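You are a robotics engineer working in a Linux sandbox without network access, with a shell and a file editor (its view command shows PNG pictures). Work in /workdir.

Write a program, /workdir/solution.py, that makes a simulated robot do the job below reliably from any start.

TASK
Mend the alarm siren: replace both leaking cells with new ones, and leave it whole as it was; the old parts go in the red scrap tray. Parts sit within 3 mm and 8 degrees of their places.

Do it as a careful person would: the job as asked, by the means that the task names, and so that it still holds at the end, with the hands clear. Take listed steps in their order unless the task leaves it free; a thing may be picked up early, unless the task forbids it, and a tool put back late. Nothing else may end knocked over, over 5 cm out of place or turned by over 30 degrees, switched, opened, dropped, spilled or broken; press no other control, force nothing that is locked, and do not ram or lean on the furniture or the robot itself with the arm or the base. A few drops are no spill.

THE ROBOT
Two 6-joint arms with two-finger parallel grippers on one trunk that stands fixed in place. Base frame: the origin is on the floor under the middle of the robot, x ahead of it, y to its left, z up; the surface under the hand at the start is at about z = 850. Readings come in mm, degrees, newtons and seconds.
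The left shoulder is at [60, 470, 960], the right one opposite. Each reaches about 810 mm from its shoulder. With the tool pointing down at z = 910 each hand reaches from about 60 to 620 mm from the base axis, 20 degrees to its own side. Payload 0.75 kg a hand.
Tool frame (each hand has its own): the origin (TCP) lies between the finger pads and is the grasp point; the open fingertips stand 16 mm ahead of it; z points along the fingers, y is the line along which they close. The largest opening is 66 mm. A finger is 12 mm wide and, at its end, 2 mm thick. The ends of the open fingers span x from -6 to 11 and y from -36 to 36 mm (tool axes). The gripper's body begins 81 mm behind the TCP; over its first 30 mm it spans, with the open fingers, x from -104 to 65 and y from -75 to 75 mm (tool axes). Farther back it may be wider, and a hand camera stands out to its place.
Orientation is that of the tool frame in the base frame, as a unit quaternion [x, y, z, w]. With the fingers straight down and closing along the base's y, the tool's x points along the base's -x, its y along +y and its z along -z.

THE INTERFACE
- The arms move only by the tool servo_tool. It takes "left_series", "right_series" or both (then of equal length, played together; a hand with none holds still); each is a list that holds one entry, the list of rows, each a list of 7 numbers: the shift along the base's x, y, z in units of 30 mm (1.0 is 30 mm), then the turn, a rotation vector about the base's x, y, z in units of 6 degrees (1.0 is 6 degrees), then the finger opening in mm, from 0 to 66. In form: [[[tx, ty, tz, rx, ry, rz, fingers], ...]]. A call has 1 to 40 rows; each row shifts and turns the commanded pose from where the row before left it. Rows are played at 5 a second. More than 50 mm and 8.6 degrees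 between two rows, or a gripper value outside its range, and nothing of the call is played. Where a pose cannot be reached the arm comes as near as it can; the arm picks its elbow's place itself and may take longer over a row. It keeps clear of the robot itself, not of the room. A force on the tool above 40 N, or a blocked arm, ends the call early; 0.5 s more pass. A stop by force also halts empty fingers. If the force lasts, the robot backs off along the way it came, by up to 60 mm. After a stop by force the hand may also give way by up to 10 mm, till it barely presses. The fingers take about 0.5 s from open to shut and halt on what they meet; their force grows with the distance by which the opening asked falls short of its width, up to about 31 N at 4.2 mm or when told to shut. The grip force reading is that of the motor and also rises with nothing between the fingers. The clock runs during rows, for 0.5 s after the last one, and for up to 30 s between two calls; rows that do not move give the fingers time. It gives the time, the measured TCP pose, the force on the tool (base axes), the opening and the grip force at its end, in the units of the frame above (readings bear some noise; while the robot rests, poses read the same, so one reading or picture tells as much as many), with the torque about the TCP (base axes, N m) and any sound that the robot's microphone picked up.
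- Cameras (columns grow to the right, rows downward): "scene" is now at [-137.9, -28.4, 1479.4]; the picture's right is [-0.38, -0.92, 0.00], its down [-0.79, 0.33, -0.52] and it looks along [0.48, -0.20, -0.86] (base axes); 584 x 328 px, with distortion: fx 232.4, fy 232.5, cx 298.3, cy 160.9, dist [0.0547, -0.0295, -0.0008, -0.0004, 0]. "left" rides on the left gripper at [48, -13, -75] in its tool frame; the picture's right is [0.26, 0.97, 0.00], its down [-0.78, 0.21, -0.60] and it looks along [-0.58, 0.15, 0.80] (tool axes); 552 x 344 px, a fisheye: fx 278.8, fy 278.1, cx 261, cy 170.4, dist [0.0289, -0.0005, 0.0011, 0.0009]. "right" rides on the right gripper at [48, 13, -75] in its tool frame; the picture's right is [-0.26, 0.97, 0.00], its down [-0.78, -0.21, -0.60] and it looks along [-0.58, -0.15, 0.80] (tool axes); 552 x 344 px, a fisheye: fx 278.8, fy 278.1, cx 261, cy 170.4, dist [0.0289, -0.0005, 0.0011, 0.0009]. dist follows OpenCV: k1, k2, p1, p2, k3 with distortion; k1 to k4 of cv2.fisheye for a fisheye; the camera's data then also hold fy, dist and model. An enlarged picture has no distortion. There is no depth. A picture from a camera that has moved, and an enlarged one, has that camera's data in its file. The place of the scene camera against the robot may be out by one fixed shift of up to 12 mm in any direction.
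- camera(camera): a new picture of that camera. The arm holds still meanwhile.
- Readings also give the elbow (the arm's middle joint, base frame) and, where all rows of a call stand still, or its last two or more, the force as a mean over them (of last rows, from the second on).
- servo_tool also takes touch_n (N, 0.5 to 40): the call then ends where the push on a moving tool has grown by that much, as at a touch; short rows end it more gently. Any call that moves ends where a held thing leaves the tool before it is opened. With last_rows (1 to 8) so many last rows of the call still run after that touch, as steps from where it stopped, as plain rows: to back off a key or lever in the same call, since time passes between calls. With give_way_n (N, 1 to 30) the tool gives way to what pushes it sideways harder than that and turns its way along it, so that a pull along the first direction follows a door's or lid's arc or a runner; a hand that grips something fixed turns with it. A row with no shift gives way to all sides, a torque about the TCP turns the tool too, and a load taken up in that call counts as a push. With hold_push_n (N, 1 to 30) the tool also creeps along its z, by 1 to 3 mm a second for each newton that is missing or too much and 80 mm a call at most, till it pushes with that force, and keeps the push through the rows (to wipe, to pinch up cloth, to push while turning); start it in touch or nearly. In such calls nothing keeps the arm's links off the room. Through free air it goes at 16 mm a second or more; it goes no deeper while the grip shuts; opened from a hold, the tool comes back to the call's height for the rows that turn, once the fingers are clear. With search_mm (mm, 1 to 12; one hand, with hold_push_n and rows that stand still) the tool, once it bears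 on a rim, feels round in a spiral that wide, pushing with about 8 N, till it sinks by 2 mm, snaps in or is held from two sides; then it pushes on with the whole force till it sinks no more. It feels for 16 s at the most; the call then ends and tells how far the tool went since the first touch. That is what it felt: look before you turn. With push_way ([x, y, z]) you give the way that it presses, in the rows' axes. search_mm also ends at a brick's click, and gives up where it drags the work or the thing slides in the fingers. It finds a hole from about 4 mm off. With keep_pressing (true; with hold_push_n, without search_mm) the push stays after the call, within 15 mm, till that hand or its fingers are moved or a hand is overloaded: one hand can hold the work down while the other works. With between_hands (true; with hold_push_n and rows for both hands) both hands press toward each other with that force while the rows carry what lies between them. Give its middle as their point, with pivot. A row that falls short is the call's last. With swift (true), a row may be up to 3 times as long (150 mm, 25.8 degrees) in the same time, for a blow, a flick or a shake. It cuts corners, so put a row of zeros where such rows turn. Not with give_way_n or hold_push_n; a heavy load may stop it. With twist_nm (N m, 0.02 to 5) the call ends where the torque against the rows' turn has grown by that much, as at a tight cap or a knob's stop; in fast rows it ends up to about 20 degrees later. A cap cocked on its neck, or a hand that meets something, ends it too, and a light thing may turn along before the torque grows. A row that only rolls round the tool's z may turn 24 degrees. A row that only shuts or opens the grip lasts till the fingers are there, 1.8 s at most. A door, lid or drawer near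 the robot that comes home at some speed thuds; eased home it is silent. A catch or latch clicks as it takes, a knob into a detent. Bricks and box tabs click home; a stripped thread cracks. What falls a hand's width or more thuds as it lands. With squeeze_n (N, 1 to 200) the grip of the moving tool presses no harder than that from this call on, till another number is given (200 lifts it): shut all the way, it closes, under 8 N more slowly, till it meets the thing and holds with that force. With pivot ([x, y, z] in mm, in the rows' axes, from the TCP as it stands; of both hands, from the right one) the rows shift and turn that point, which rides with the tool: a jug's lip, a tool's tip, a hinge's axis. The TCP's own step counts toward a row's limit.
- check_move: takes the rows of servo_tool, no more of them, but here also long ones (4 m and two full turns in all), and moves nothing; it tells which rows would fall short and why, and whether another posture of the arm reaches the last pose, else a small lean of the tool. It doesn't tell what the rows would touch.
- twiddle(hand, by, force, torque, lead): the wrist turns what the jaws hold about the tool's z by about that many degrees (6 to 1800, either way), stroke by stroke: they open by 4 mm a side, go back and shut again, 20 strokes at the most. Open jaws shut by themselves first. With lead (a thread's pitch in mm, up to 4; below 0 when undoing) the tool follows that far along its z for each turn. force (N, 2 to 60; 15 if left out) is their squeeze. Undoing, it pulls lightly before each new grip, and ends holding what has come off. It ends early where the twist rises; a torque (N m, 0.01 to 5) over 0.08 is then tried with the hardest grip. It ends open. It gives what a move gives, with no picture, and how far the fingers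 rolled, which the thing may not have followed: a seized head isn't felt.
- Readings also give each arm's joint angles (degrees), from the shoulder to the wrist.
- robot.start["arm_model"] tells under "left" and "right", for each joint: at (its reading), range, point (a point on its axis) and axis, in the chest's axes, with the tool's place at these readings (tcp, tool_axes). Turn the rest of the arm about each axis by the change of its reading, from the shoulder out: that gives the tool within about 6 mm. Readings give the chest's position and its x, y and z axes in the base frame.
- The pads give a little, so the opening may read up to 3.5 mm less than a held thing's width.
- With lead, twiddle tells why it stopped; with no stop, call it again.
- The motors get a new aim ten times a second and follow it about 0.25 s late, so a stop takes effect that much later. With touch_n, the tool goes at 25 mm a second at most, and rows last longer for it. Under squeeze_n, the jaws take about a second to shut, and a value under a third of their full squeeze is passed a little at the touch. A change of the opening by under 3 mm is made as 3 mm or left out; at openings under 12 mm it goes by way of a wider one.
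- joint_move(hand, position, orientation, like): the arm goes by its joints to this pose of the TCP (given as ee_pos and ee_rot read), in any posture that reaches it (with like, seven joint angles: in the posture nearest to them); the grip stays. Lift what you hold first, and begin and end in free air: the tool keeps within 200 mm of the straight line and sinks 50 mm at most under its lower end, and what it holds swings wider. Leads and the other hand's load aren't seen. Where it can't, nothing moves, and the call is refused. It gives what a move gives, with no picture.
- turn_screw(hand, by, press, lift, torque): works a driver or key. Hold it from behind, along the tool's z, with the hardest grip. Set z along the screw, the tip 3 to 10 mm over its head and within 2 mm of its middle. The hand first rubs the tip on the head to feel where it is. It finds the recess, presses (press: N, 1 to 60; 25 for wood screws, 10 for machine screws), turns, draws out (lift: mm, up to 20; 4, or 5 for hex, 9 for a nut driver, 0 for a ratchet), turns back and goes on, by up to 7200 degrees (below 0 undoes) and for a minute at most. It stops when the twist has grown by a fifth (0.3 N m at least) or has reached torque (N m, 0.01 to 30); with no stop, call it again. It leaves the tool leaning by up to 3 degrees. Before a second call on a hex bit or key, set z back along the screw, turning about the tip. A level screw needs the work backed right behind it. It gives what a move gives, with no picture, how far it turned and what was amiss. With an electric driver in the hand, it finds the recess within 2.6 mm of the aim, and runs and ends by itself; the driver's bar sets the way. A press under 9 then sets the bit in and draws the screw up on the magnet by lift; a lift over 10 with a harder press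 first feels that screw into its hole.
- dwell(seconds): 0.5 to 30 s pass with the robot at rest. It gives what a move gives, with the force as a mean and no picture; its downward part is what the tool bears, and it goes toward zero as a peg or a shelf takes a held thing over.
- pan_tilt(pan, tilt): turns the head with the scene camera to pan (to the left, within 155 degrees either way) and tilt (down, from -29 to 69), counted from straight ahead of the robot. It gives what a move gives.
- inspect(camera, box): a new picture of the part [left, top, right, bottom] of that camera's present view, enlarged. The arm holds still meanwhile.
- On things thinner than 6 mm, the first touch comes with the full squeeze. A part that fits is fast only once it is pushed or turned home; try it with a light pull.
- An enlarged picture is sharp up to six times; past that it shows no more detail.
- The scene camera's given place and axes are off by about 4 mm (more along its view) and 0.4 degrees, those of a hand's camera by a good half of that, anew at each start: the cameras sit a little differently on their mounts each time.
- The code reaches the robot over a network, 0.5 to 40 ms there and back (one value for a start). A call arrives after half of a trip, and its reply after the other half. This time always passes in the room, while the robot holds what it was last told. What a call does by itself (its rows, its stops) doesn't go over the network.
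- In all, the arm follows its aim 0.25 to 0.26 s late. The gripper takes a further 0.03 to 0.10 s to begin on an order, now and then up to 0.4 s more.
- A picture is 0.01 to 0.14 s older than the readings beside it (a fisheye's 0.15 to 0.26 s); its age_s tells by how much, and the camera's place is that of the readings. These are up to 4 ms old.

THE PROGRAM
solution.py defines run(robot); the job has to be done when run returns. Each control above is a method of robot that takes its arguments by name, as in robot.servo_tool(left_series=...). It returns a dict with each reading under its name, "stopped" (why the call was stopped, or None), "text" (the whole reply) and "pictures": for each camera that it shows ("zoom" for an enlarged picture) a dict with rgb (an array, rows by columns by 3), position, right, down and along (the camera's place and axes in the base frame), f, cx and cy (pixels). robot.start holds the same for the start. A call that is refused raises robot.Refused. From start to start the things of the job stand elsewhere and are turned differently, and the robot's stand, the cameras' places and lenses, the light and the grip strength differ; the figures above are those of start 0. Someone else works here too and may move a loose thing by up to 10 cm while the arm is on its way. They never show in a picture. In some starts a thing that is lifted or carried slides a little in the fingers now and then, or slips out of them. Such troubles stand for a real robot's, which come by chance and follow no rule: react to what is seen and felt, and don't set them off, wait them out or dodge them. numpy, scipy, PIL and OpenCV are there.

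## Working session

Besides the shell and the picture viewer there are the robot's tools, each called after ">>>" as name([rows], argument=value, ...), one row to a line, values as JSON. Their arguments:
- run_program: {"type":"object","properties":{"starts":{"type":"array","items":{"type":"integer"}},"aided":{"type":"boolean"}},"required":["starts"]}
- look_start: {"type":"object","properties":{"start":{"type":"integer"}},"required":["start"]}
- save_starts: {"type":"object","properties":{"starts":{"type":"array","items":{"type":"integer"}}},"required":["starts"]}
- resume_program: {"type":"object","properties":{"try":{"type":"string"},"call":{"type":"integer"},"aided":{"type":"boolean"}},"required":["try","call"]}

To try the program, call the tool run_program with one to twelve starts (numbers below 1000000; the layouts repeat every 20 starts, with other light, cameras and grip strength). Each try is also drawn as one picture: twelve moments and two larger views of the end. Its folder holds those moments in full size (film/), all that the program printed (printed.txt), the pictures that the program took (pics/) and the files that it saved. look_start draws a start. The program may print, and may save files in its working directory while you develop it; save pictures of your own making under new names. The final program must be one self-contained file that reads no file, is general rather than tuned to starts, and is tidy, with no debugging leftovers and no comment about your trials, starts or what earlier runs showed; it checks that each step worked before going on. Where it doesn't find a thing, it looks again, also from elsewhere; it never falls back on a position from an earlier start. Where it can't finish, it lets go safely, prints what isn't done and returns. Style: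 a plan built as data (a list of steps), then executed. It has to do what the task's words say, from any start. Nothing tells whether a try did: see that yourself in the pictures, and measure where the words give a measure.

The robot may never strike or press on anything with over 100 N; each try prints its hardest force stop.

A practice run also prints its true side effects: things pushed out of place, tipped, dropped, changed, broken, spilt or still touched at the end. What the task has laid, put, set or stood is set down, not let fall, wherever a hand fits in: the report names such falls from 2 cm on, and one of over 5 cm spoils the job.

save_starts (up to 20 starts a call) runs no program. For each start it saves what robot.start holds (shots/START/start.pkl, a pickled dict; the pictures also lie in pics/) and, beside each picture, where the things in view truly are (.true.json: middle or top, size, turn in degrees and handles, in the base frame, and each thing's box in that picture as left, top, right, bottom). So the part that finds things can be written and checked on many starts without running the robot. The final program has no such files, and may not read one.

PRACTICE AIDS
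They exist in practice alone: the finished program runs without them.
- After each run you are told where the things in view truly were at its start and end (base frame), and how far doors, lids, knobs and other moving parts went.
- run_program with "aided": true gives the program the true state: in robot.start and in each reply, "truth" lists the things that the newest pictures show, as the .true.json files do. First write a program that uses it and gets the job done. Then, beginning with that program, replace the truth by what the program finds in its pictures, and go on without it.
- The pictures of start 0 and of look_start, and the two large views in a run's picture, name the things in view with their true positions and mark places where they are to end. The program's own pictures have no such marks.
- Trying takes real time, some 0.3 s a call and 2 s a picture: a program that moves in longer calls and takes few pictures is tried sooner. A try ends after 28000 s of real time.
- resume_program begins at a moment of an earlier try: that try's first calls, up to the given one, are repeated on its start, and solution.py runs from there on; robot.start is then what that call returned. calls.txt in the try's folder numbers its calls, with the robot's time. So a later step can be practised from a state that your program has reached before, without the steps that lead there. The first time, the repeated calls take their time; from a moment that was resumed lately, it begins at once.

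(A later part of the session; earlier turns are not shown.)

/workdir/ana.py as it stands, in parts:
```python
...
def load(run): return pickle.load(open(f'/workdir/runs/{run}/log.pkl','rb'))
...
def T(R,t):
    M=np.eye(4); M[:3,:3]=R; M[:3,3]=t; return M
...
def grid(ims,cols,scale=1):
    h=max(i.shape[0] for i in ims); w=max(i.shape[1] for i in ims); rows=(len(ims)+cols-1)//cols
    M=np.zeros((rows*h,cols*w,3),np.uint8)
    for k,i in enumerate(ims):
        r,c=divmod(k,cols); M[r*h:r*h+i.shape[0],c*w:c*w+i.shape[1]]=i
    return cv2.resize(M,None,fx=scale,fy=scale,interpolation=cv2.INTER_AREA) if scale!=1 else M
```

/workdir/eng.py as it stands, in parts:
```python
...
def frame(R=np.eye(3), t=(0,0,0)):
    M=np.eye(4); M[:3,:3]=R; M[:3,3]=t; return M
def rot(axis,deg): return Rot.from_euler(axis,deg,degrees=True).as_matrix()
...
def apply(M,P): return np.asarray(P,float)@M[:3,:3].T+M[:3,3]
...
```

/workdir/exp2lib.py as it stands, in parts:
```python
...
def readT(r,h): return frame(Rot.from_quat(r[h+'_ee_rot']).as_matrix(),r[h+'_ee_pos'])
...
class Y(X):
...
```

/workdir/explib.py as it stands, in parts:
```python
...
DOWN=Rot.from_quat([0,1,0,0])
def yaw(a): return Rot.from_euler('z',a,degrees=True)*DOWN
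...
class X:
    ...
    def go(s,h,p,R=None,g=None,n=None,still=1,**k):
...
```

View /tmp/m.png

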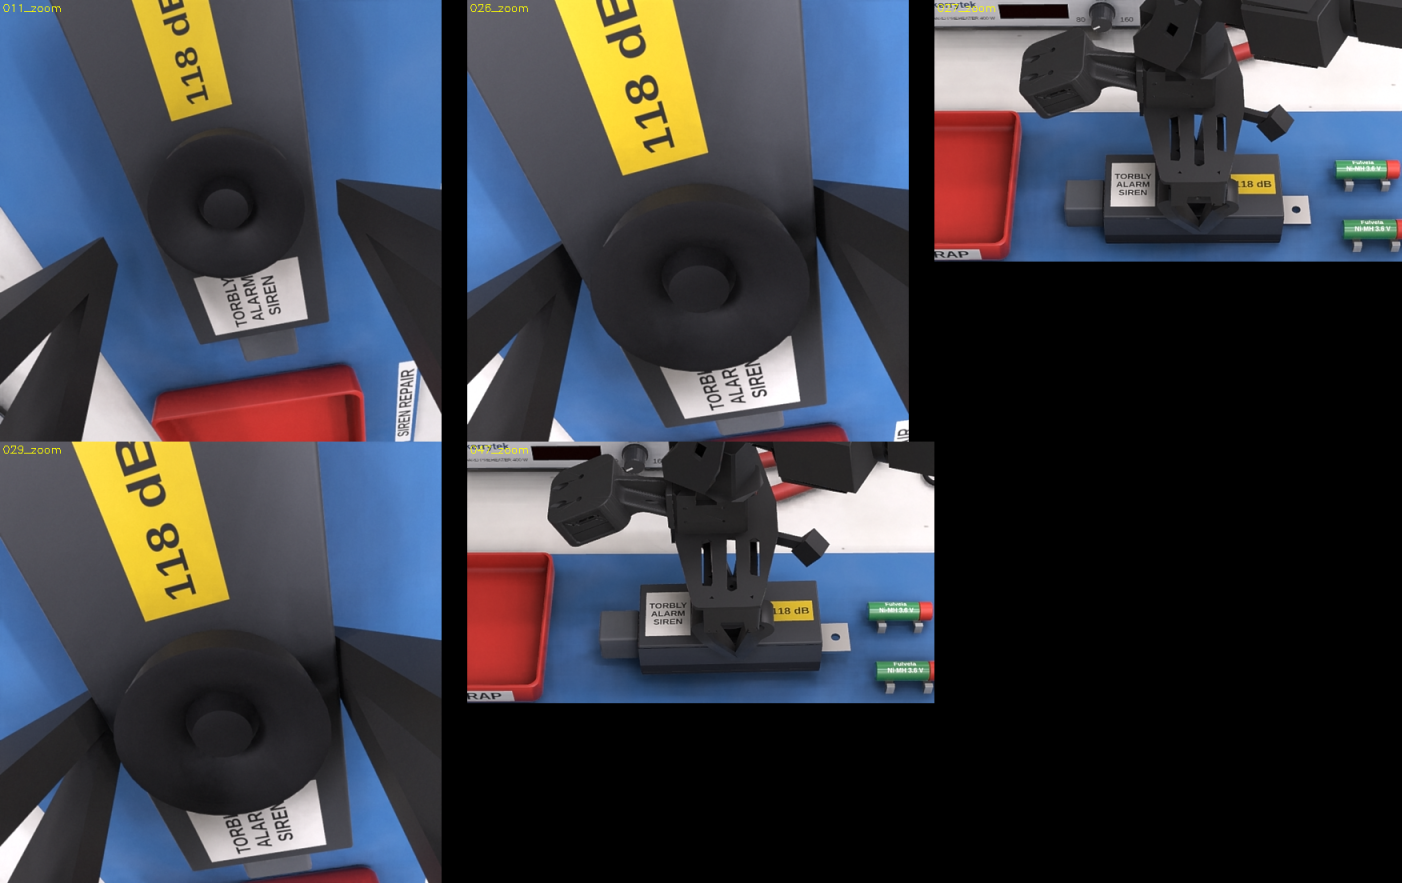

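```bash
cd /workdir; cat > kin.py <<'E'
JOINTS=[0,1,3,4,5,6]
class Kin:
    def __init__(s,start,h):
        m=start['arm_model'][h]; s.at=np.array(m['at'])[JOINTS]; s.pt=np.array(m['point'])[JOINTS]
        a=np.array(m['axis'])[JOINTS]; s.ax=a/np.linalg.norm(a,axis=1,keepdims=True)
        s.chest=frame(np.eye(3),start['chest position'])
        u,_,v=np.linalg.svd(np.array(m['tool_axes']).T); s.tool=frame(u@v,m['tcp'])
    def fk(s,q):
        M=s.chest; A=[];P=[]
        for a,p,d in zip(s.ax,s.pt,np.radians(q-s.at)):
            A.append(M[:3,:3]@a); P.append(apply(M,p))
            R=Rot.from_rotvec(a*d).as_matrix(); M=M@frame(R,p-R@p)
        M=M@s.tool; A=np.array(A)
        J=np.vstack([np.radians(np.cross(A,M[:3,3]-np.array(P))).T,A.T])
        return M,J
    def ik(s,M,q):
        q=np.array(q,float)
        for i in range(20):
            N,J=s.fk(q); e=gap(M,N); q=q+np.clip(np.linalg.solve(J,e),-15,15)
            if abs(e).max()<1e-4: break
        return q
def gap(A,B): return np.r_[A[:3,3]-B[:3,3],Rot.from_matrix(A[:3,:3]@B[:3,:3].T).as_rotvec(degrees=True)]
E
cat > exp.py <<'E'
def run(robot):
    x=Y(robot); h='right'; k=Kin(robot.start,h); D=[]
    x.go('left',[250,250,1067],DOWN)
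    r=x.go(h,[317,-60,970],yaw(90))
    def cm(): return frame(x.cmd[h][1].as_matrix(),x.cmd[h][0])
    q0=k.ik(cm(),np.array(r[h+'_joint angles'])[JOINTS]); 
    def play(qs,tag):
        rows=[];M=cm()
        for q in qs:
            N=k.fk(q)[0]; e=gap(N,M); rows.append([*(e[:3]/30),*(e[3:]/6),66]); M=N
        r=robot.servo_tool(right_series=[rows]); x.cmd[h]=(M[:3,3],Rot.from_matrix(M[:3,:3]))
        qr=np.array(r[h+'_joint angles'])[JOINTS]; qm=k.ik(readT(r,h),qr)
        print(tag,r['time'],'cmd',qs[-1]-q0,'meas',qm-q0,'diff',qs[-1]-qm,'ikerr',qm-qr,gap(readT(r,h),M)[:3])
        D.append((tag,qs,qm,qr,r['time']))
    for s in [0,.2,.4,.6,.8,1,1.2,1.4,1.6,1.6,1.6,1.4,1.2,1,.8,.6,.4,.2,0,-.2,-.4,-.6,-.8,-1,1,-1,2,-2,0]:
        play([q0+s]*2,'ramp')
    rng=np.random.default_rng(0)
    for per,n,A in [(1,12,1.2),(2,8,1.0),(1,20,1.5),(2,12,.9)]:
        for i in range(4):
            qc=q0+rng.uniform(-1.5,1.5,6)
            qs=[qc+A*(-1)**j*(1-j/n)*np.array([1,1,-1,1,1,1]) for j in range(n) for _ in range(per)]+[qc]*2
            play(qs,f'dither{per},{n}')
    pickle.dump((D,q0,robot.start['arm_model']),open('log.pkl','wb'))
E
cat explib.py eng.py exp2lib.py kin.py exp.py > solution.py
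```

```text
(no output)
```

>>> run_program(starts=[0])

```text
start 0: the program crashed; ended at 30 s after 29 calls; force stops 0; side effects: none; picture: runs/006_start0/film.png
truly, at the start (base frame, mm): new green cell middle [292.0, -165.0, 870.0], turned -90.0 degrees; new green cell middle [348.0, -165.0, 870.0], turned -90.0 degrees; siren cover middle [317.0, -30.0, 887.0], turned -90.0 degrees; red scrap tray top [337.0, 155.0, 862.0], turned -90.0 degrees; red scrap tray middle [337.0, 155.0, 869.0], turned -90.0 degrees; alarm siren base middle [317.0, -27.0, 870.0], turned -90.0 degrees; narrow blue kit board middle [325.0, -40.0, 858.0], turned -90.0 degrees; preheater dial middle [511.0, 44.0, 874.0], turned to 0.0 degrees (shut 0.0, open 240.0); preheater power key middle [520.0, 0.0, 876.0], slid to -0.0 (shut 0.0, open 2.0); pliers middle [513.0, -109.0, 858.0], turned -70.0 degrees; iron cord middle [576.0, -304.0, 856.0]; siren leaflet middle [359.0, -551.0, 983.0], turned -92.0 degrees; board preheater middle [600.0, 90.0, 875.0], turned -90.0 degrees; flux brush middle [598.0, -402.0, 854.0], turned 2.0 degrees; lacquer brush middle [598.0, -422.0, 854.0], turned 2.0 degrees; soldering iron middle [701.0, -215.0, 891.0], turned -90.0 degrees
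truly, at the end (base frame, mm): new green cell middle [292.0, -165.0, 870.0], turned -90.0 degrees; new green cell middle [348.0, -165.0, 870.0], turned -90.0 degrees; siren cover middle [317.0, -30.0, 887.0], turned -90.0 degrees; red scrap tray top [337.0, 155.0, 862.0], turned -90.0 degrees; alarm siren base middle [317.0, -27.0, 870.0], turned -90.0 degrees; narrow blue kit board middle [325.0, -40.0, 858.0], turned -90.0 degrees; pliers middle [513.0, -109.0, 858.0], turned -70.0 degrees; preheater power key middle [520.0, 0.0, 876.0], slid to -0.0 (shut 0.0, open 2.0); preheater dial middle [511.0, 44.0, 874.0], turned to 0.0 degrees (shut 0.0, open 240.0); red scrap tray middle [337.0, 155.0, 869.0], turned -90.0 degrees; board preheater middle [600.0, 90.0, 875.0], turned -90.0 degrees; glass dish middle [670.0, -105.0, 857.0], turned -90.0 degrees; iron cord middle [576.0, -304.0, 856.0]; solder mask lid middle [752.0, -105.0, 877.0], turned -90.0 degrees; iron stand middle [717.0, -215.0, 876.0], turned -90.0 degrees; solder mask pot middle [752.0, -105.0, 863.0], turned -90.0 degrees
truly, parts that move: preheater dial turns from 0 (shut) to 240 (open) degrees: 0 at the start, 0 to 0 on the way, 0 at the end; preheater power key slides from 0 (shut) to 2 (open) mm: -0 at the start, -0 to -0 on the way, -0 at the end
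4 -0.1   0.06 -0.01] [ -4.69  -1.38 -11.59]
ramp 22.3 cmd [0.2 0.2 0.2 0.2 0.2 0.2] meas [0.14 1.61 0.45 1.41 0.91 0.22] diff [ 0.06 -1.41 -0.25 -1.21 -0.71 -0.02] ikerr [-0.05 -0.   -0.1   0.08  0.01 -0.12] [ -5.    -1.   -12.98]
ramp 23.2 cmd [0. 0. 0. 0. 0. 0.] meas [-0.12  1.59  0.1   1.31  0.94 -0.12] diff [ 0.12 -1.59 -0.1  -1.31 -0.94  0.12] ikerr [-0.02 -0.02 -0.05 -0.02  0.05  0.05] [ -4.9  -1.2 -13.8]
ramp 24.1 cmd [-0.2 -0.2 -0.2 -0.2 -0.2 -0.2] meas [-0.24  1.2   0.08  0.99  0.49 -0.36] diff [ 0.04 -1.4  -0.28 -1.19 -0.69  0.16] ikerr [-0.04 -0.01  0.02 -0.04 -0.01 -0.1 ] [ -5.    -0.87 -13.24]
ramp 25.0 cmd [-0.4 -0.4 -0.4 -0.4 -0.4 -0.4] meas [-0.38  1.13 -0.11  0.6   0.61 -0.45] diff [-0.02 -1.53 -0.29 -1.   -1.01  0.05] ikerr [ 0.03  0.01 -0.07 -0.03  0.11  0.02] [ -5.49  -1.81 -14.4 ]
ramp 25.9 cmd [-0.6 -0.6 -0.6 -0.6 -0.6 -0.6] meas [-0.83  0.88 -0.38  0.69  0.53 -0.99] diff [ 0.23 -1.48 -0.22 -1.29 -1.13  0.39] ikerr [-0.02  0.06 -0.04  0.06  0.13 -0.02] [ -4.57  -2.42 -13.69]
ramp 26.8 cmd [-0.8 -0.8 -0.8 -0.8 -0.8 -0.8] meas [-0.78  0.73 -0.67  0.27  0.11 -0.98] diff [-0.02 -1.53 -0.13 -1.07 -0.91  0.18] ikerr [ 0.02 -0.09  0.08 -0.06 -0.08 -0.01] [ -5.05  -0.71 -13.8 ]
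ramp 27.7 cmd [-1. -1. -1. -1. -1. -1.] meas [-0.9   0.66 -1.01  0.13 -0.14 -1.08] diff [-0.1  -1.66  0.01 -1.13 -0.86  0.08] ikerr [-0.1   0.04 -0.17 -0.    0.16 -0.02] [ -5.32   0.54 -14.23]
ramp 28.6 cmd [1. 1. 1. 1. 1. 1.] meas [0.26 0.7  0.9  1.97 1.24 0.28] diff [ 0.74  0.3   0.1  -0.97 -0.24  0.72] ikerr [-0.03 -0.02  0.05 -0.06 -0.06 -0.06] [ 2.18 -1.73  3.15]
ramp 29.6 cmd [-1. -1. -1. -1. -1. -1.] meas [-1.1   0.65 -1.04  0.04  0.03 -1.27] diff [ 0.1  -1.65  0.04 -1.04 -1.03  0.27] ikerr [ 0.    0.03 -0.09  0.01  0.03 -0.1 ] [ -3.92  -0.96 -14.03]
Traceback (most recent call last):
  File "solution.py", line 152, in run
    play([q0+s]*2,'ramp')
    ~~~~^^^^^^^^^^^^^^^^^
  File "solution.py", line 147, in play
    r=robot.servo_tool(right_series=[rows]); x.cmd[h]=(M[:3,3],Rot.from_matrix(M[:3,:3]))
Refused: row 1 steps farther than a row can; nothing moved
```

```bash
cd /workdir; head -22 runs/006_start0/printed.txt | cut -c1-200 | sed 's/ikerr.*\] \[/[/'; sed -i 's/,1,-1,2,-2,0\]/,1,-1,0]/; s/for s in \[0,.2.*/for s in [0]:/' exp.py; sed -i 's/qc=q0+rng.uniform(-1.5,1.5,6)/qc=q0+rng.uniform(-.8,.8,6)/; s/(1,20,1.5)/(1,20,1.2)/' exp.py; cat explib.py eng.py exp2lib.py kin.py exp.py > solution.py
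```

```text
left t 2.3 cmd [ 250  250 1067] err [-1.5 -3.   3.7] [-0.46 -0.11  0.11] F [2.6, -3.4, 2.6] gap 66.0 0.0 None
right t 6.0 cmd [317 -60 970] err [ 0.2 -4.7 -3.3] [-0.41  1.54 -0.81] F [-3.0, -6.0, -1.9] gap 66.0 0.0 None
ramp 6.9 cmd [0. 0. 0. 0. 0. 0.] meas [-0.73  0.16  0.38  1.09  0.64 -0.2 ] diff [ 0.73 -0.16 -0.38 -1.09 -0.64  0.2 ] [ 0.  -4.4 -3.2]
ramp 7.8 cmd [0.2 0.2 0.2 0.2 0.2 0.2] meas [-0.58  0.31  0.38  1.05  0.84 -0.05] diff [ 0.78 -0.11 -0.18 -0.85 -0.64  0.25] [ 1.5  -4.4  -1.78]
ramp 8.7 cmd [0.4 0.4 0.4 0.4 0.4 0.4] meas [-0.25  0.38  0.29  1.14  0.72 -0.22] diff [ 0.65  0.02  0.11 -0.74 -0.32  0.62] [ 2.11 -2.08  0.81]
ramp 9.7 cmd [0.6 0.6 0.6 0.6 0.6 0.6] meas [-0.2   0.53  0.46  1.52  1.01 -0.04] diff [ 0.8   0.07  0.14 -0.92 -0.41  0.64] [ 2.53 -2.52  1.38]
ramp 10.6 cmd [0.8 0.8 0.8 0.8 0.8 0.8] meas [-0.13  0.92  0.61  1.98  1.43 -0.03] diff [ 0.93 -0.12  0.19 -1.18 -0.63  0.83] [ 2.45 -3.04  0.13]
ramp 11.4 cmd [1. 1. 1. 1. 1. 1.] meas [0.25 0.96 0.72 1.91 1.4  0.35] diff [ 0.75  0.04  0.28 -0.91 -0.4   0.65] [ 2.58 -1.73  1.85]
ramp 12.4 cmd [1.2 1.2 1.2 1.2 1.2 1.2] meas [0.24 0.98 1.03 2.27 1.58 0.46] diff [ 0.96  0.22  0.17 -1.07 -0.38  0.74] [ 3.41 -2.6   2.85]
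ramp 13.3 cmd [1.4 1.4 1.4 1.4 1.4 1.4] meas [0.62 1.16 1.23 2.18 1.68 0.85] diff [ 0.78  0.24  0.17 -0.78 -0.28  0.55] [ 3.14 -2.03  2.93]
ramp 14.2 cmd [1.6 1.6 1.6 1.6 1.6 1.6] meas [0.77 1.49 1.23 2.61 2.08 0.95] diff [ 0.83  0.11  0.37 -1.01 -0.48  0.65] [ 2.88 -1.64  2.98]
ramp 15.1 cmd [1.6 1.6 1.6 1.6 1.6 1.6] meas [0.73 1.54 1.2  2.75 2.15 0.9 ] diff [ 0.87  0.06  0.4  -1.15 -0.55  0.7 ] [ 2.68 -1.64  2.78]
ramp 16.0 cmd [1.6 1.6 1.6 1.6 1.6 1.6] meas [0.74 1.51 1.28 2.75 2.09 0.9 ] diff [ 0.86  0.09  0.32 -1.15 -0.49  0.7 ] [ 2.58 -1.74  2.58]
ramp 16.9 cmd [1.4 1.4 1.4 1.4 1.4 1.4] meas [0.74 1.65 1.16 2.38 2.04 0.87] diff [ 0.66 -0.25  0.24 -0.98 -0.64  0.53] [ 1.14 -2.03 -0.57]
ramp 17.8 cmd [1.2 1.2 1.2 1.2 1.2 1.2] meas [0.79 1.59 1.27 2.11 1.82 0.95] diff [ 0.41 -0.39 -0.07 -0.91 -0.62  0.25] [-1.09 -2.2  -3.35]
ramp 18.7 cmd [1. 1. 1. 1. 1. 1.] meas [0.78 1.52 1.31 1.94 1.65 0.95] diff [ 0.22 -0.52 -0.31 -0.94 -0.65  0.05] [-3.12 -2.33 -5.65]
ramp 19.6 cmd [0.8 0.8 0.8 0.8 0.8 0.8] meas [0.78 1.57 1.25 1.86 1.33 0.95] diff [ 0.02 -0.77 -0.45 -1.06 -0.53 -0.15] [-4.95 -1.44 -8.47]
ramp 20.5 cmd [0.6 0.6 0.6 0.6 0.6 0.6] meas [0.61 1.66 0.8  1.67 1.5  0.66] diff [-0.01 -1.06 -0.2  -1.07 -0.9  -0.06] [-5.37 -1.42 -9.62]
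ramp 21.4 cmd [0.4 0.4 0.4 0.4 0.4 0.4] meas [0.28 1.61 0.72 1.63 1.06 0.32] diff [ 0.12 -1.21 -0.32 -1.23 -0.66  0.08] [ -4.69  -1.38 -11.59]
ramp 22.3 cmd [0.2 0.2 0.2 0.2 0.2 0.2] meas [0.14 1.61 0.45 1.41 0.91 0.22] diff [ 0.06 -1.41 -0.25 -1.21 -0.71 -0.02] [ -5.    -1.   -12.98]
ramp 23.2 cmd [0. 0. 0. 0. 0. 0.] meas [-0.12  1.59  0.1   1.31  0.94 -0.12] diff [ 0.12 -1.59 -0.1  -1.31 -0.94  0.12] [ -4.9  -1.2 -13.8]
ramp 24.1 cmd [-0.2 -0.2 -0.2 -0.2 -0.2 -0.2] meas [-0.24  1.2   0.08  0.99  0.49 -0.36] diff [ 0.04 -1.4  -0.28 -1.19 -0.69  0.16] [ -5.    -0.87 -13.24]
```

>>> run_program(starts=[0])

```text
start 0: the program ran to its end; ended at 79 s after 19 calls; force stops 0; side effects: none; picture: runs/007_start0/film.png
truly, at the start (base frame, mm): new green cell middle [292.0, -165.0, 870.0], turned -90.0 degrees; new green cell middle [348.0, -165.0, 870.0], turned -90.0 degrees; siren cover middle [317.0, -30.0, 887.0], turned -90.0 degrees; red scrap tray top [337.0, 155.0, 862.0], turned -90.0 degrees; red scrap tray middle [337.0, 155.0, 869.0], turned -90.0 degrees; alarm siren base middle [317.0, -27.0, 870.0], turned -90.0 degrees; narrow blue kit board middle [325.0, -40.0, 858.0], turned -90.0 degrees; preheater dial middle [511.0, 44.0, 874.0], turned to 0.0 degrees (shut 0.0, open 240.0); preheater power key middle [520.0, 0.0, 876.0], slid to -0.0 (shut 0.0, open 2.0); pliers middle [513.0, -109.0, 858.0], turned -70.0 degrees; iron cord middle [576.0, -304.0, 856.0]; siren leaflet middle [359.0, -551.0, 983.0], turned -92.0 degrees; board preheater middle [600.0, 90.0, 875.0], turned -90.0 degrees; flux brush middle [598.0, -402.0, 854.0], turned 2.0 degrees; lacquer brush middle [598.0, -422.0, 854.0], turned 2.0 degrees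; soldering iron middle [701.0, -215.0, 891.0], turned -90.0 degrees
truly, at the end (base frame, mm): new green cell middle [292.0, -165.0, 870.0], turned -90.0 degrees; new green cell middle [348.0, -165.0, 870.0], turned -90.0 degrees; siren cover middle [317.0, -30.0, 887.0], turned -90.0 degrees; red scrap tray top [337.0, 155.0, 862.0], turned -90.0 degrees; alarm siren base middle [317.0, -27.0, 870.0], turned -90.0 degrees; narrow blue kit board middle [325.0, -40.0, 858.0], turned -90.0 degrees; pliers middle [513.0, -109.0, 858.0], turned -70.0 degrees; red scrap tray middle [337.0, 155.0, 869.0], turned -90.0 degrees; preheater power key middle [520.0, 0.0, 876.0], slid to -0.0 (shut 0.0, open 2.0); preheater dial middle [511.0, 44.0, 874.0], turned to 0.0 degrees (shut 0.0, open 240.0); board preheater middle [600.0, 90.0, 875.0], turned -90.0 degrees; glass dish middle [670.0, -105.0, 857.0], turned -90.0 degrees; iron cord middle [576.0, -304.0, 856.0]
truly, parts that move: preheater dial turns from 0 (shut) to 240 (open) degrees: 0 at the start, 0 to 0 on the way, 0 at the end; preheater power key slides from 0 (shut) to 2 (open) mm: -0 at the start, -0 to -0 on the way, -0 at the end
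 -6.4 ]
dither2,8 24.3 cmd [ 0.18 -0.19  0.8   0.77  0.3   0.24] meas [-0.45  0.04  1.31  1.9   0.81 -0.34] diff [ 0.63 -0.23 -0.52 -1.13 -0.51  0.58] ikerr [-0.04  0.02 -0.14  0.07  0.01  0.02] [-0.93 -3.97 -4.38]
dither2,8 28.4 cmd [ 0.3  -0.18 -0.58  0.35  0.04 -0.3 ] meas [-0.02  0.33  0.06  1.4   0.59 -0.82] diff [ 0.32 -0.51 -0.64 -1.04 -0.55  0.51] ikerr [-0.01  0.01  0.    0.07 -0.   -0.05] [-3.14 -3.24 -7.56]
dither2,8 32.5 cmd [-0.02  0.62  0.69 -0.23  0.11 -0.29] meas [-0.34  1.14  0.99  0.73  0.65 -0.67] diff [ 0.32 -0.51 -0.29 -0.96 -0.54  0.39] ikerr [-0.04 -0.08  0.03  0.   -0.04 -0.01] [-2.23 -2.27 -5.68]
dither2,8 36.6 cmd [ 0.15 -0.26 -0.17  0.62 -0.44  0.2 ] meas [-0.09  0.07  0.31  1.59 -0.15 -0.11] diff [ 0.24 -0.32 -0.49 -0.97 -0.29  0.31] ikerr [ 0.01 -0.15  0.16 -0.04 -0.15 -0.05] [-2.63 -1.76 -5.22]
dither1,20 41.5 cmd [-0.67  0.53  0.46 -0.42  0.6  -0.71] meas [-1.06  0.88  0.52  0.63  1.04 -1.13] diff [ 0.4  -0.35 -0.06 -1.05 -0.44  0.43] ikerr [-0.06  0.07 -0.14  0.    0.14  0.03] [-1.24 -1.3  -3.2 ]
dither1,20 46.4 cmd [-0.26 -0.56 -0.08  0.47 -0.43 -0.72] meas [-0.65 -0.07  0.18  1.61  0.25 -1.23] diff [ 0.39 -0.49 -0.26 -1.13 -0.68  0.52] ikerr [-0.05  0.02 -0.07 -0.02  0.05  0.03] [-2.3  -2.43 -5.47]
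dither1,20 51.3 cmd [-0.15 -0.48 -0.65  0.13 -0.32  0.28] meas [-0.59 -0.04 -0.81  1.23 -0.01 -0.39] diff [ 0.44 -0.45  0.16 -1.1  -0.31  0.67] ikerr [ 0.01  0.05 -0.07 -0.    0.1  -0.03] [-0.25 -0.22 -2.94]
dither1,20 56.2 cmd [-0.48  0.71 -0.22 -0.63  0.21  0.68] meas [-1.03  1.42 -0.44  0.26  0.72 -0.09] diff [ 0.55 -0.72  0.23 -0.89 -0.52  0.77] ikerr [-0.03  0.01  0.   -0.07  0.02 -0.03] [ 0.89 -1.57 -4.86]
dither2,12 62.0 cmd [-0.1   0.73 -0.   -0.12  0.19  0.79] meas [-0.61  1.13  0.54  0.98  0.58  0.25] diff [ 0.51 -0.4  -0.54 -1.1  -0.38  0.54] ikerr [-0.    0.01 -0.02  0.05 -0.02  0.11] [-1.52 -3.26 -6.07]
dither2,12 67.7 cmd [ 0.72 -0.06  0.41 -0.    0.05  0.46] meas [ 0.01  0.53  0.59  1.06  0.41 -0.27] diff [ 0.71 -0.59 -0.17 -1.06 -0.36  0.73] ikerr [-0.08  0.01 -0.07  0.03  0.01 -0.01] [ 0.91 -2.8  -5.8 ]
dither2,12 73.3 cmd [-0.14  0.38  0.34  0.69 -0.62  0.37] meas [-0.61  0.71  0.91  1.91 -0.52 -0.05] diff [ 0.48 -0.34 -0.57 -1.21 -0.1   0.41] ikerr [-0.11 -0.    0.05  0.08 -0.11 -0.09] [-1.59 -2.15 -5.68]
dither2,12 79.1 cmd [ 0.68  0.75 -0.78  0.58  0.77  0.73] meas [ 0.27  1.24 -0.26  1.62  0.87  0.41] diff [ 0.41 -0.49 -0.52 -1.04 -0.1   0.32] ikerr [-0.03  0.03 -0.01 -0.11 -0.02  0.07] [-1.37 -2.   -6.73]
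```

```bash
cd /workdir; cat > arm.py <<'E'
def blend(A,B,t):
    e=gap(B,A)*t
    return frame(Rot.from_rotvec(e[3:],degrees=True).as_matrix()@A[:3,:3],A[:3,3]+e[:3])
class Arm:
    def __init__(s,robot,side):
        s.robot,s.side=robot,side; s.kin=Kin(robot.start,side); s.q=s.kin.at.copy()
        s.take(robot.start); s.cmd=s.read.copy(); s.c=s.q.copy()
        s.mid=np.zeros(6); s.half=np.array([.38,.7,.3,.12,.2,.3]); s.way=np.zeros(6)
        s.dR=np.eye(3); s.dp=np.zeros(3); s.opening=66; s.log=[]
    def take(s,r):
        s.r=r; s.read=frame(Rot.from_quat(r[s.side+'_ee_rot']).as_matrix(),r[s.side+'_ee_pos'])
        s.q=s.kin.ik(s.read,np.array(r[s.side+'_joint angles'])[JOINTS]); s.gap=r[s.side+'_finger_gap']
    @property
    def pose(s): return frame(s.dR@s.read[:3,:3],s.read[:3,3]+s.dp)
    def as_read(s,M): return frame(s.dR.T@M[:3,:3],M[:3,3]-s.dp)
    def play(s,aims,still=2,**k):
        rows=[]
        for c in aims:
            N=s.kin.fk(c)[0]; e=gap(N,s.cmd); n=int(max(1,np.ceil(np.linalg.norm(e[:3])/48),np.ceil(np.linalg.norm(e[3:])/8.4)))
            rows+=[[*(e[:3]/30/n),*(e[3:]/6/n),s.opening]]*n; s.cmd=N; s.c=np.array(c)
        rows+=[[0]*6+[s.opening]]*still
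        for i in range(0,len(rows),40):
            r=s.robot.servo_tool(**{s.side+'_series':[rows[i:i+40]]},**k); s.take(r)
            if r['stopped']: print('STOPPED',r['stopped'],r['text']); break
        s.log.append((s.c.copy(),s.q.copy(),r.get(s.side+'_mean force'),r[s.side+'_ft_torque'],s.kin.fk(s.q)[1]))
        return r
    def move(s,goal,step=20,learn=True,still=2):
        B=s.as_read(goal); A=s.read; e=gap(B,A)
        n=int(max(1,np.ceil(np.linalg.norm(e[:3])/step),np.ceil(np.linalg.norm(e[3:])/6)))
        q=s.q; q0=q.copy(); at=q.copy(); c=s.c.copy(); way=np.zeros(6); aims=[]; lead0=s.c-s.q
        for i in range(1,n+1):
            q=s.kin.ik(blend(A,B,i/n),q); d=q-at; go=abs(d)>LEAST
            way=np.where(go,np.sign(d),way); at=np.where(go,q,at)
            c=np.where(go,q+s.mid+way*s.half,c); aims.append(c)
        r=s.play(aims,still)
        if learn:
            lead=s.c-s.q; went=(s.q-q0)*way>0.08
            back=(way*s.way<0)&went&(abs(s.q-q0).max()<4)
            s.half=np.where(back,0.5*s.half+0.5*np.clip(way*(lead-lead0)/2,0.05,1.5)*0.95,s.half)
            s.mid=np.where(way!=0,lead-way*s.half,s.mid)
            s.way=np.where(way!=0,way*(went|(way==s.way)|(abs(s.q-q0)>0.08)),s.way)
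        return r
    def settle(s,goal,tol=0.5,tries=6,step=20,ztol=None,atol=0.6):
        for i in range(tries):
            e=gap(goal,s.pose)
            if np.linalg.norm(e[:2])<tol and abs(e[2])<(ztol or 2*tol) and np.linalg.norm(e[3:])<atol: break
            s.move(goal,step)
            if VERB: print('    ',s.side,'t',s.r['time'],'err',gap(s.pose,goal),'half',s.half,'mid',s.mid)
        return i
    def grip(s,opening,still=4,**k):
        s.opening=opening; return s.play([],still,**k)
LEAST=np.array([.03,.04,.04,.1,.1,.2])
VERB=True
DOWNM=np.diag([-1.,1,-1])
E
cat > exp.py <<'E'
def run(robot):
    L,R=Arm(robot,'left'),Arm(robot,'right')
    L.move(frame(DOWNM,[250,250,1067]))
    rng=np.random.default_rng(0)
    O=rot('x',20)@rot('z',-90)@DOWNM
    p=np.array([317,-60,980.])
    print('n',R.settle(frame(O,p)))
    for i in range(14):
        d=rng.uniform(-1,1,3)*[3,3,3] if i%2 else [0,0,rng.choice([-15,15])]
        p=p+d
        print('d',d); print('n',R.settle(frame(O,p)))
    pickle.dump(R.log,open('log.pkl','wb'))
E
cat explib.py eng.py kin.py arm.py exp.py > solution.py
```

```text
(no output)
```

>>> run_program(starts=[0])

```text
start 0: the program ran to its end; ended at 94 s after 81 calls; force stops 0; side effects: none; picture: runs/008_start0/film.png
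truly, at the start (base frame, mm): new green cell middle [292.0, -165.0, 870.0], turned -90.0 degrees; new green cell middle [348.0, -165.0, 870.0], turned -90.0 degrees; siren cover middle [317.0, -30.0, 887.0], turned -90.0 degrees; red scrap tray top [337.0, 155.0, 862.0], turned -90.0 degrees; red scrap tray middle [337.0, 155.0, 869.0], turned -90.0 degrees; alarm siren base middle [317.0, -27.0, 870.0], turned -90.0 degrees; narrow blue kit board middle [325.0, -40.0, 858.0], turned -90.0 degrees; preheater dial middle [511.0, 44.0, 874.0], turned to 0.0 degrees (shut 0.0, open 240.0); preheater power key middle [520.0, 0.0, 876.0], slid to -0.0 (shut 0.0, open 2.0); pliers middle [513.0, -109.0, 858.0], turned -70.0 degrees; iron cord middle [576.0, -304.0, 856.0]; siren leaflet middle [359.0, -551.0, 983.0], turned -92.0 degrees; board preheater middle [600.0, 90.0, 875.0], turned -90.0 degrees; flux brush middle [598.0, -402.0, 854.0], turned 2.0 degrees; lacquer brush middle [598.0, -422.0, 854.0], turned 2.0 degrees; soldering iron middle [701.0, -215.0, 891.0], turned -90.0 degrees
truly, at the end (base frame, mm): new green cell middle [292.0, -165.0, 870.0], turned -90.0 degrees; new green cell middle [348.0, -165.0, 870.0], turned -90.0 degrees; siren cover middle [317.0, -30.0, 887.0], turned -90.0 degrees; red scrap tray top [337.0, 155.0, 862.0], turned -90.0 degrees; alarm siren base middle [317.0, -27.0, 870.0], turned -90.0 degrees; narrow blue kit board middle [325.0, -40.0, 858.0], turned -90.0 degrees; red scrap tray middle [337.0, 155.0, 869.0], turned -90.0 degrees; preheater power key middle [520.0, 0.0, 876.0], slid to -0.0 (shut 0.0, open 2.0); pliers middle [513.0, -109.0, 858.0], turned -70.0 degrees; preheater dial middle [511.0, 44.0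, 874.0], turned to 0.0 degrees (shut 0.0, open 240.0); board preheater middle [600.0, 90.0, 875.0], turned -90.0 degrees; glass dish middle [670.0, -105.0, 857.0], turned -90.0 degrees; iron cord middle [576.0, -304.0, 856.0]; soldering iron middle [701.0, -215.0, 891.0], turned -90.0 degrees
truly, parts that move: preheater dial turns from 0 (shut) to 240 (open) degrees: 0 at the start, 0 to 0 on the way, 0 at the end; preheater power key slides from 0 (shut) to 2 (open) mm: -0 at the start, -0 to -0 on the way, -0 at the end
3] half [0.21 0.45 0.27 0.05 0.06 0.06] mid [-0.5  -1.24  1.11  1.67 -1.56 -1.51]
     right t 76.4 err [ 0.07 -0.69 -0.65  0.03  0.17 -0.05] half [0.21 0.45 0.27 0.05 0.07 0.06] mid [-0.38 -1.16  0.88  1.49 -1.51 -1.51]
     right t 77.5 err [-0.53 -0.79  0.35 -0.05  0.23  0.12] half [0.21 0.45 0.27 0.05 0.07 0.06] mid [-0.29 -1.11  0.87  1.29 -1.51 -1.51]
     right t 78.6 err [-0.63 -0.19  0.05 -0.21  0.04  0.25] half [0.21 0.45 0.27 0.05 0.07 0.06] mid [-0.35 -1.17  0.87  1.34 -1.82 -1.51]
     right t 79.7 err [ 0.57 -0.19  0.25 -0.13 -0.33  0.02] half [0.21 0.45 0.24 0.05 0.07 0.06] mid [-0.42 -1.15  0.95  1.34 -1.79 -1.51]
     right t 80.8 err [ 0.57 -0.29  0.45 -0.13 -0.33  0.02] half [0.21 0.45 0.24 0.05 0.07 0.06] mid [-0.49 -1.15  1.02  1.7  -1.79 -1.51]
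n 5
d [0, 0, np.int64(-15)]
     right t 81.9 err [ 0.57  1.11  1.65  0.2  -0.13 -0.19] half [0.21 0.45 0.24 0.05 0.07 0.06] mid [-0.53 -1.22  1.38  1.75 -1.79 -1.76]
     right t 83.0 err [-0.23  0.21 -1.45  0.03  0.01 -0.08] half [0.21 0.45 0.24 0.05 0.07 0.06] mid [-0.57 -1.2   1.07  1.75 -1.79 -1.81]
     right t 84.1 err [-1.13  0.01 -0.75  0.12  0.02  0.33] half [0.21 0.45 0.24 0.05 0.07 0.06] mid [-0.61 -1.2   0.69  1.75 -1.54 -1.81]
     right t 85.2 err [-1.03 -0.19 -0.55  0.03 -0.04  0.24] half [0.21 0.45 0.24 0.05 0.07 0.06] mid [-0.68 -1.05  0.36  1.71 -1.35 -1.59]
     right t 86.3 err [-0.83  0.31  2.45  0.11  0.01  0.41] half [0.21 0.45 0.24 0.05 0.07 0.06] mid [-0.71 -1.    0.74  1.71 -1.77 -1.27]
     right t 87.4 err [-0.03  1.51  1.85  0.46 -0.09  0.07] half [0.21 0.45 0.28 0.05 0.06 0.06] mid [-0.71 -0.97  0.9   1.49 -1.6  -1.19]
n 5
d [1.02 0.88 0.69]
     right t 88.5 err [-0.45 -0.38 -0.35 -0.05 -0.09  0.07] half [0.21 0.45 0.33 0.05 0.09 0.06] mid [-0.77 -0.85  0.72  1.59 -1.51 -1.19]
     right t 89.6 err [ 0.85 -0.88  0.25 -0.13 -0.15 -0.11] half [0.21 0.45 0.33 0.05 0.09 0.06] mid [-0.71 -0.81  0.74  1.59 -1.58 -1.19]
     right t 90.8 err [ 0.75 -0.08 -0.15 -0.05  0.09 -0.07] half [0.21 0.45 0.33 0.05 0.09 0.06] mid [-0.61 -0.94  0.74  1.54 -1.58 -1.19]
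     right t 91.8 err [ 1.15  0.22 -0.05  0.12 -0.08 -0.01] half [0.21 0.45 0.3  0.05 0.07 0.06] mid [-0.5  -1.02  0.84  1.54 -1.47 -1.19]
     right t 93.0 err [-0.65 -0.58 -0.15 -0.21  0.25 -0.04] half [0.21 0.45 0.3  0.05 0.06 0.06] mid [-0.5  -1.05  0.91  1.54 -1.79 -1.19]
     right t 94.1 err [-0.35 -0.38 -0.05 -0.13  0.17 -0.05] half [0.21 0.45 0.3  0.05 0.11 0.06] mid [-0.5  -1.05  0.97  1.54 -1.97 -1.19]
n 5
```

```bash
cd /workdir; head -30 runs/008_start0/printed.txt | cut -c1-170; python3 - <<'E'
import pickle,numpy as np
np.set_printoptions(precision=2,suppress=True,linewidth=200)
L=pickle.load(open('/workdir/runs/008_start0/log.pkl','rb'))
c=np.array([l[0] for l in L]); q=np.array([l[1] for l in L])
tau=np.array([np.degrees(l[4][:3].T)@np.array(l[2])/1000+l[4][3:].T@np.array(l[3]) for l in L])
import matplotlib
E
```

```text
     right t 6.7 err [-1.7  -0.2  -8.7  -2.43  0.03 -0.16] half [0.38 0.7  0.3  0.12 0.2  0.3 ] mid [-0.81 -1.24  0.66  1.98 -1.08 -1.74]
     right t 7.8 err [ 1.4  -1.9   3.3   0.36  0.03 -0.16] half [0.28 0.58 0.3  0.08 0.2  0.23] mid [-0.53 -0.93  0.58  1.7  -1.23 -1.54]
     right t 8.9 err [ 1.   -0.7   0.9   0.2  -0.29 -0.22] half [0.29 0.63 0.3  0.07 0.2  0.2 ] mid [-0.45 -0.72  0.34  1.8  -0.88 -1.59]
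     right t 10.0 err [-1.7  -1.   -2.6  -0.54  0.4   0.07] half [0.29 0.63 0.3  0.07 0.12 0.2 ] mid [-0.55 -0.89  0.2   1.86 -1.15 -1.59]
     right t 11.1 err [-1.2   0.7   2.5   0.44  0.11 -0.15] half [0.29 0.54 0.3  0.07 0.1  0.2 ] mid [-0.6  -0.66  0.13  1.86 -1.1  -1.59]
     right t 12.2 err [-0.5   0.4   0.2   0.11  0.09 -0.07] half [0.29 0.53 0.3  0.07 0.1  0.2 ] mid [-0.63 -0.63  0.1   1.73 -1.1  -1.59]
n 5
d [0, 0, np.int64(15)]
     right t 13.3 err [-0.5  -0.4  -0.8  -0.21  0.23  0.12] half [0.29 0.54 0.3  0.07 0.08 0.2 ] mid [-0.61 -0.72  0.15  1.66 -1.34 -1.49]
     right t 14.4 err [ 1.3  -1.   -0.3  -0.05  0.12 -0.23] half [0.29 0.54 0.3  0.07 0.09 0.2 ] mid [-0.61 -0.77  0.17  1.66 -1.41 -1.49]
     right t 15.5 err [ 1.2  -1.8  -0.3  -0.29  0.2  -0.21] half [0.29 0.54 0.3  0.07 0.09 0.2 ] mid [-0.37 -0.82  0.17  1.66 -1.41 -1.49]
     right t 16.6 err [-0.6  -0.4   0.4  -0.21  0.07  0.09] half [0.29 0.54 0.3  0.07 0.09 0.2 ] mid [-0.42 -0.81  0.28  1.66 -1.73 -1.49]
     right t 17.7 err [-0.3   0.    0.8  -0.13 -0.01  0.08] half [0.29 0.54 0.3  0.07 0.09 0.2 ] mid [-0.48 -0.81  0.47  1.78 -2.01 -1.49]
n 5
d [-1.38 -2.75 -2.9 ]
     right t 18.8 err [ 1.68  3.05  3.    0.44 -0.4  -0.07] half [0.29 0.54 0.3  0.07 0.09 0.2 ] mid [-0.58 -1.    1.22  1.88 -1.94 -1.68]
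     right t 19.9 err [-1.22 -0.65 -1.7   0.38 -0.28 -0.3 ] half [0.29 0.54 0.3  0.07 0.09 0.2 ] mid [-0.7  -0.52  0.11  1.87 -1.94 -1.68]
     right t 21.0 err [ 2.58  1.75  0.5   0.54 -0.09 -0.43] half [0.29 0.48 0.23 0.07 0.07 0.2 ] mid [-0.51 -0.67  0.31  1.87 -1.46 -1.68]
     right t 22.1 err [ 0.18  2.15  0.2   0.11 -0.09  0.07] half [0.25 0.48 0.23 0.06 0.07 0.2 ] mid [-0.61 -0.93  0.7   1.89 -1.43 -1.68]
     right t 23.2 err [-0.02  0.55  0.3  -0.13 -0.23  0.37] half [0.25 0.48 0.23 0.06 0.07 0.2 ] mid [-0.73 -1.02  0.92  1.89 -1.43 -1.68]
     right t 24.4 err [-0.22 -0.15  0.7   0.11  0.25 -0.04] half [0.25 0.48 0.23 0.05 0.07 0.2 ] mid [-0.63 -0.99  0.99  1.61 -1.61 -1.68]
n 5
d [0, 0, np.int64(15)]
     right t 25.5 err [-0.52 -1.75 -4.7  -0.38  0.4   0.07] half [0.25 0.48 0.37 0.09 0.07 0.2 ] mid [-0.49 -1.14  0.52  1.48 -1.46 -1.4 ]
     right t 26.6 err [ 1.58 -0.35  0.5  -0.21 -0.07 -0.09] half [0.25 0.48 0.37 0.09 0.07 0.2 ] mid [-0.39 -1.32  0.92  1.69 -1.8  -1.49]
     right t 27.7 err [-0.02  1.15  1.9   0.36 -0.16 -0.03] half [0.25 0.48 0.39 0.07 0.06 0.2 ] mid [-0.45 -1.21  1.02  1.63 -1.64 -1.49]
     right t 28.8 err [-1.72 -0.85 -0.3  -0.12  0.19 -0.13] half [0.25 0.48 0.39 0.07 0.05 0.2 ] mid [-0.54 -0.99  0.69  1.63 -1.67 -1.49]
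     right t 29.9 err [-1.42 -0.15  0.3   0.11  0.09 -0.07] half [0.25 0.48 0.39 0.07 0.05 0.19] mid [-0.63 -0.77  0.4   1.63 -1.67 -1.62]
     right t 31.0 err [ 1.58 -0.25  2.2   0.2  -0.13 -0.19] half [0.25 0.48 0.39 0.06 0.05 0.19] mid [-0.46 -0.69  0.66  1.62 -1.76 -1.62]
n 5Traceback (most recent call last):
  File "<stdin>", line 6, in <module>
ModuleNotFoundError: No module named 'matplotlib'
```

```bash
cd /workdir; cat > exp.py <<'E'
def run(robot):
    L,R=Arm(robot,'left'),Arm(robot,'right')
    L.move(frame(DOWNM,[250,250,1067]))
    O=rot('x',20)@rot('z',-90)@DOWNM
    R.move(frame(O,[317,-60,980.]))
    c0=R.c.copy(); D=[]
    for j,(st,n) in enumerate([(.1,18),(.14,20),(.1,18),(.1,12),(.1,12)]):
        seq=list(range(0,n))+list(range(n,-4,-1))+list(range(-4,1,2))
        for k in seq:
            c=c0.copy(); c[j]+=k*st
            r=R.play([c],2)
            D.append((j,c,R.q,np.array(r['right_joint angles'])[JOINTS],R.read,r['right_mean force'],r['right_ft_torque'],R.kin.fk(R.q)[1]))
    pickle.dump(D,open('log.pkl','wb'))
E
cat explib.py eng.py kin.py arm.py exp.py > solution.py
cat >> ana.py <<'E'
def plot(series,w=480,h=300,title=''):
    im=np.full((h,w,3),255,np.uint8)
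    xs=np.concatenate([np.asarray(s[0],float) for s in series]); ys=np.concatenate([np.asarray(s[1],float) for s in series])
    x0,x1,y0,y1=xs.min(),xs.max()+1e-9,ys.min(),ys.max()+1e-9
    cols=[(200,0,0),(0,0,220),(0,150,0),(150,0,150),(0,140,200),(0,0,0)]
    for s,c in zip(series,cols*5):
        P=np.stack([40+(np.asarray(s[0])-x0)/(x1-x0)*(w-50),h-20-(np.asarray(s[1])-y0)/(y1-y0)*(h-40)],1).astype(np.int32)
        cv2.polylines(im,[P],False,c,1,cv2.LINE_AA)
        for p in P: cv2.circle(im,tuple(p),2,c,-1)
    for t,p in [(f'{y1:.2f}',(0,24)),(f'{y0:.2f}',(0,h-20)),(f'{x0:.2f}',(40,h-4)),(f'{x1:.2f}',(w-50,h-4)),(title,(60,12))]: cv2.putText(im,t,p,0,.4,(0,0,0),1)
    return im
E
```

```text
(no output)
```

>>> run_program(starts=[0])

```text
start 0: the program ran to its end; ended at 222 s after 197 calls; force stops 0; side effects: none; picture: runs/009_start0/film.png
truly, at the start (base frame, mm): new green cell middle [292.0, -165.0, 870.0], turned -90.0 degrees; new green cell middle [348.0, -165.0, 870.0], turned -90.0 degrees; siren cover middle [317.0, -30.0, 887.0], turned -90.0 degrees; red scrap tray top [337.0, 155.0, 862.0], turned -90.0 degrees; red scrap tray middle [337.0, 155.0, 869.0], turned -90.0 degrees; alarm siren base middle [317.0, -27.0, 870.0], turned -90.0 degrees; narrow blue kit board middle [325.0, -40.0, 858.0], turned -90.0 degrees; preheater dial middle [511.0, 44.0, 874.0], turned to 0.0 degrees (shut 0.0, open 240.0); preheater power key middle [520.0, 0.0, 876.0], slid to -0.0 (shut 0.0, open 2.0); pliers middle [513.0, -109.0, 858.0], turned -70.0 degrees; iron cord middle [576.0, -304.0, 856.0]; siren leaflet middle [359.0, -551.0, 983.0], turned -92.0 degrees; board preheater middle [600.0, 90.0, 875.0],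 turned -90.0 degrees; flux brush middle [598.0, -402.0, 854.0], turned 2.0 degrees; lacquer brush middle [598.0, -422.0, 854.0], turned 2.0 degrees; soldering iron middle [701.0, -215.0, 891.0], turned -90.0 degrees
truly, at the end (base frame, mm): new green cell middle [292.0, -165.0, 870.0], turned -90.0 degrees; new green cell middle [348.0, -165.0, 870.0], turned -90.0 degrees; siren cover middle [317.0, -30.0, 887.0], turned -90.0 degrees; red scrap tray top [337.0, 155.0, 862.0], turned -90.0 degrees; alarm siren base middle [317.0, -27.0, 870.0], turned -90.0 degrees; narrow blue kit board middle [325.0, -40.0, 858.0], turned -90.0 degrees; pliers middle [513.0, -109.0, 858.0], turned -70.0 degrees; red scrap tray middle [337.0, 155.0, 869.0], turned -90.0 degrees; preheater power key middle [520.0, 0.0, 876.0], slid to -0.0 (shut 0.0, open 2.0); preheater dial middle [511.0, 44.0, 874.0], turned to 0.0 degrees (shut 0.0, open 240.0); board preheater middle [600.0, 90.0, 875.0], turned -90.0 degrees; glass dish middle [670.0, -105.0, 857.0], turned -90.0 degrees; iron cord middle [576.0, -304.0, 856.0]
truly, parts that move: preheater dial turns from 0 (shut) to 240 (open) degrees: 0 at the start, 0 to 0 on the way, 0 at the end; preheater power key slides from 0 (shut) to 2 (open) mm: -0 at the start, -0 to -0 on the way, -0 at the end
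```

```bash
cd /workdir; cat > a3.py <<'E'
from ana import *
D=load('009_start0')
ims=[]
for j in range(5):
    d=[x for x in D if x[0]==j]
    c=np.array([x[1] for x in d]); q=np.array([x[2] for x in d]); qr=np.array([x[3] for x in d]); P=np.array([x[4][:3,3] for x in d])
    Jc=d[0][7][:3,j]; qp=(P-P[0])@Jc/(Jc@Jc)
    tau=np.array([np.degrees(x[7][:3].T)@np.array(x[5])/1000+x[7][3:].T@np.array(x[6]) for x in d])
    cc=c[:,j]-c[0,j]
    ims.append(plot([(cc,q[:,j]-c[0,j]),(cc,qr[:,j]-c[0,j]),(cc,qp+q[0,j]-c[0,j])],title=f'J{j+1} ik,read,pos'))
    ims.append(plot([(c[:,j]-q[:,j],tau[:,j])],title='tau vs lead'))
    ims.append(plot([(np.arange(len(d)),q[:,k]-q[0,k]) for k in range(6) if k!=j],title='others'))
    print(j,np.polyfit(np.radians(c[:,j]-q[:,j]),tau[:,j],1))
cv2.imwrite('/tmp/m.png',grid(ims,3,.9))
E
python3 a3.py
```

```text
0 [-24.11  -0.2 ]
1 [-47.52  -0.49]
2 [-150.17    1.43]
3 [-12.52   0.37]
4 [-44.31  -1.21]
```

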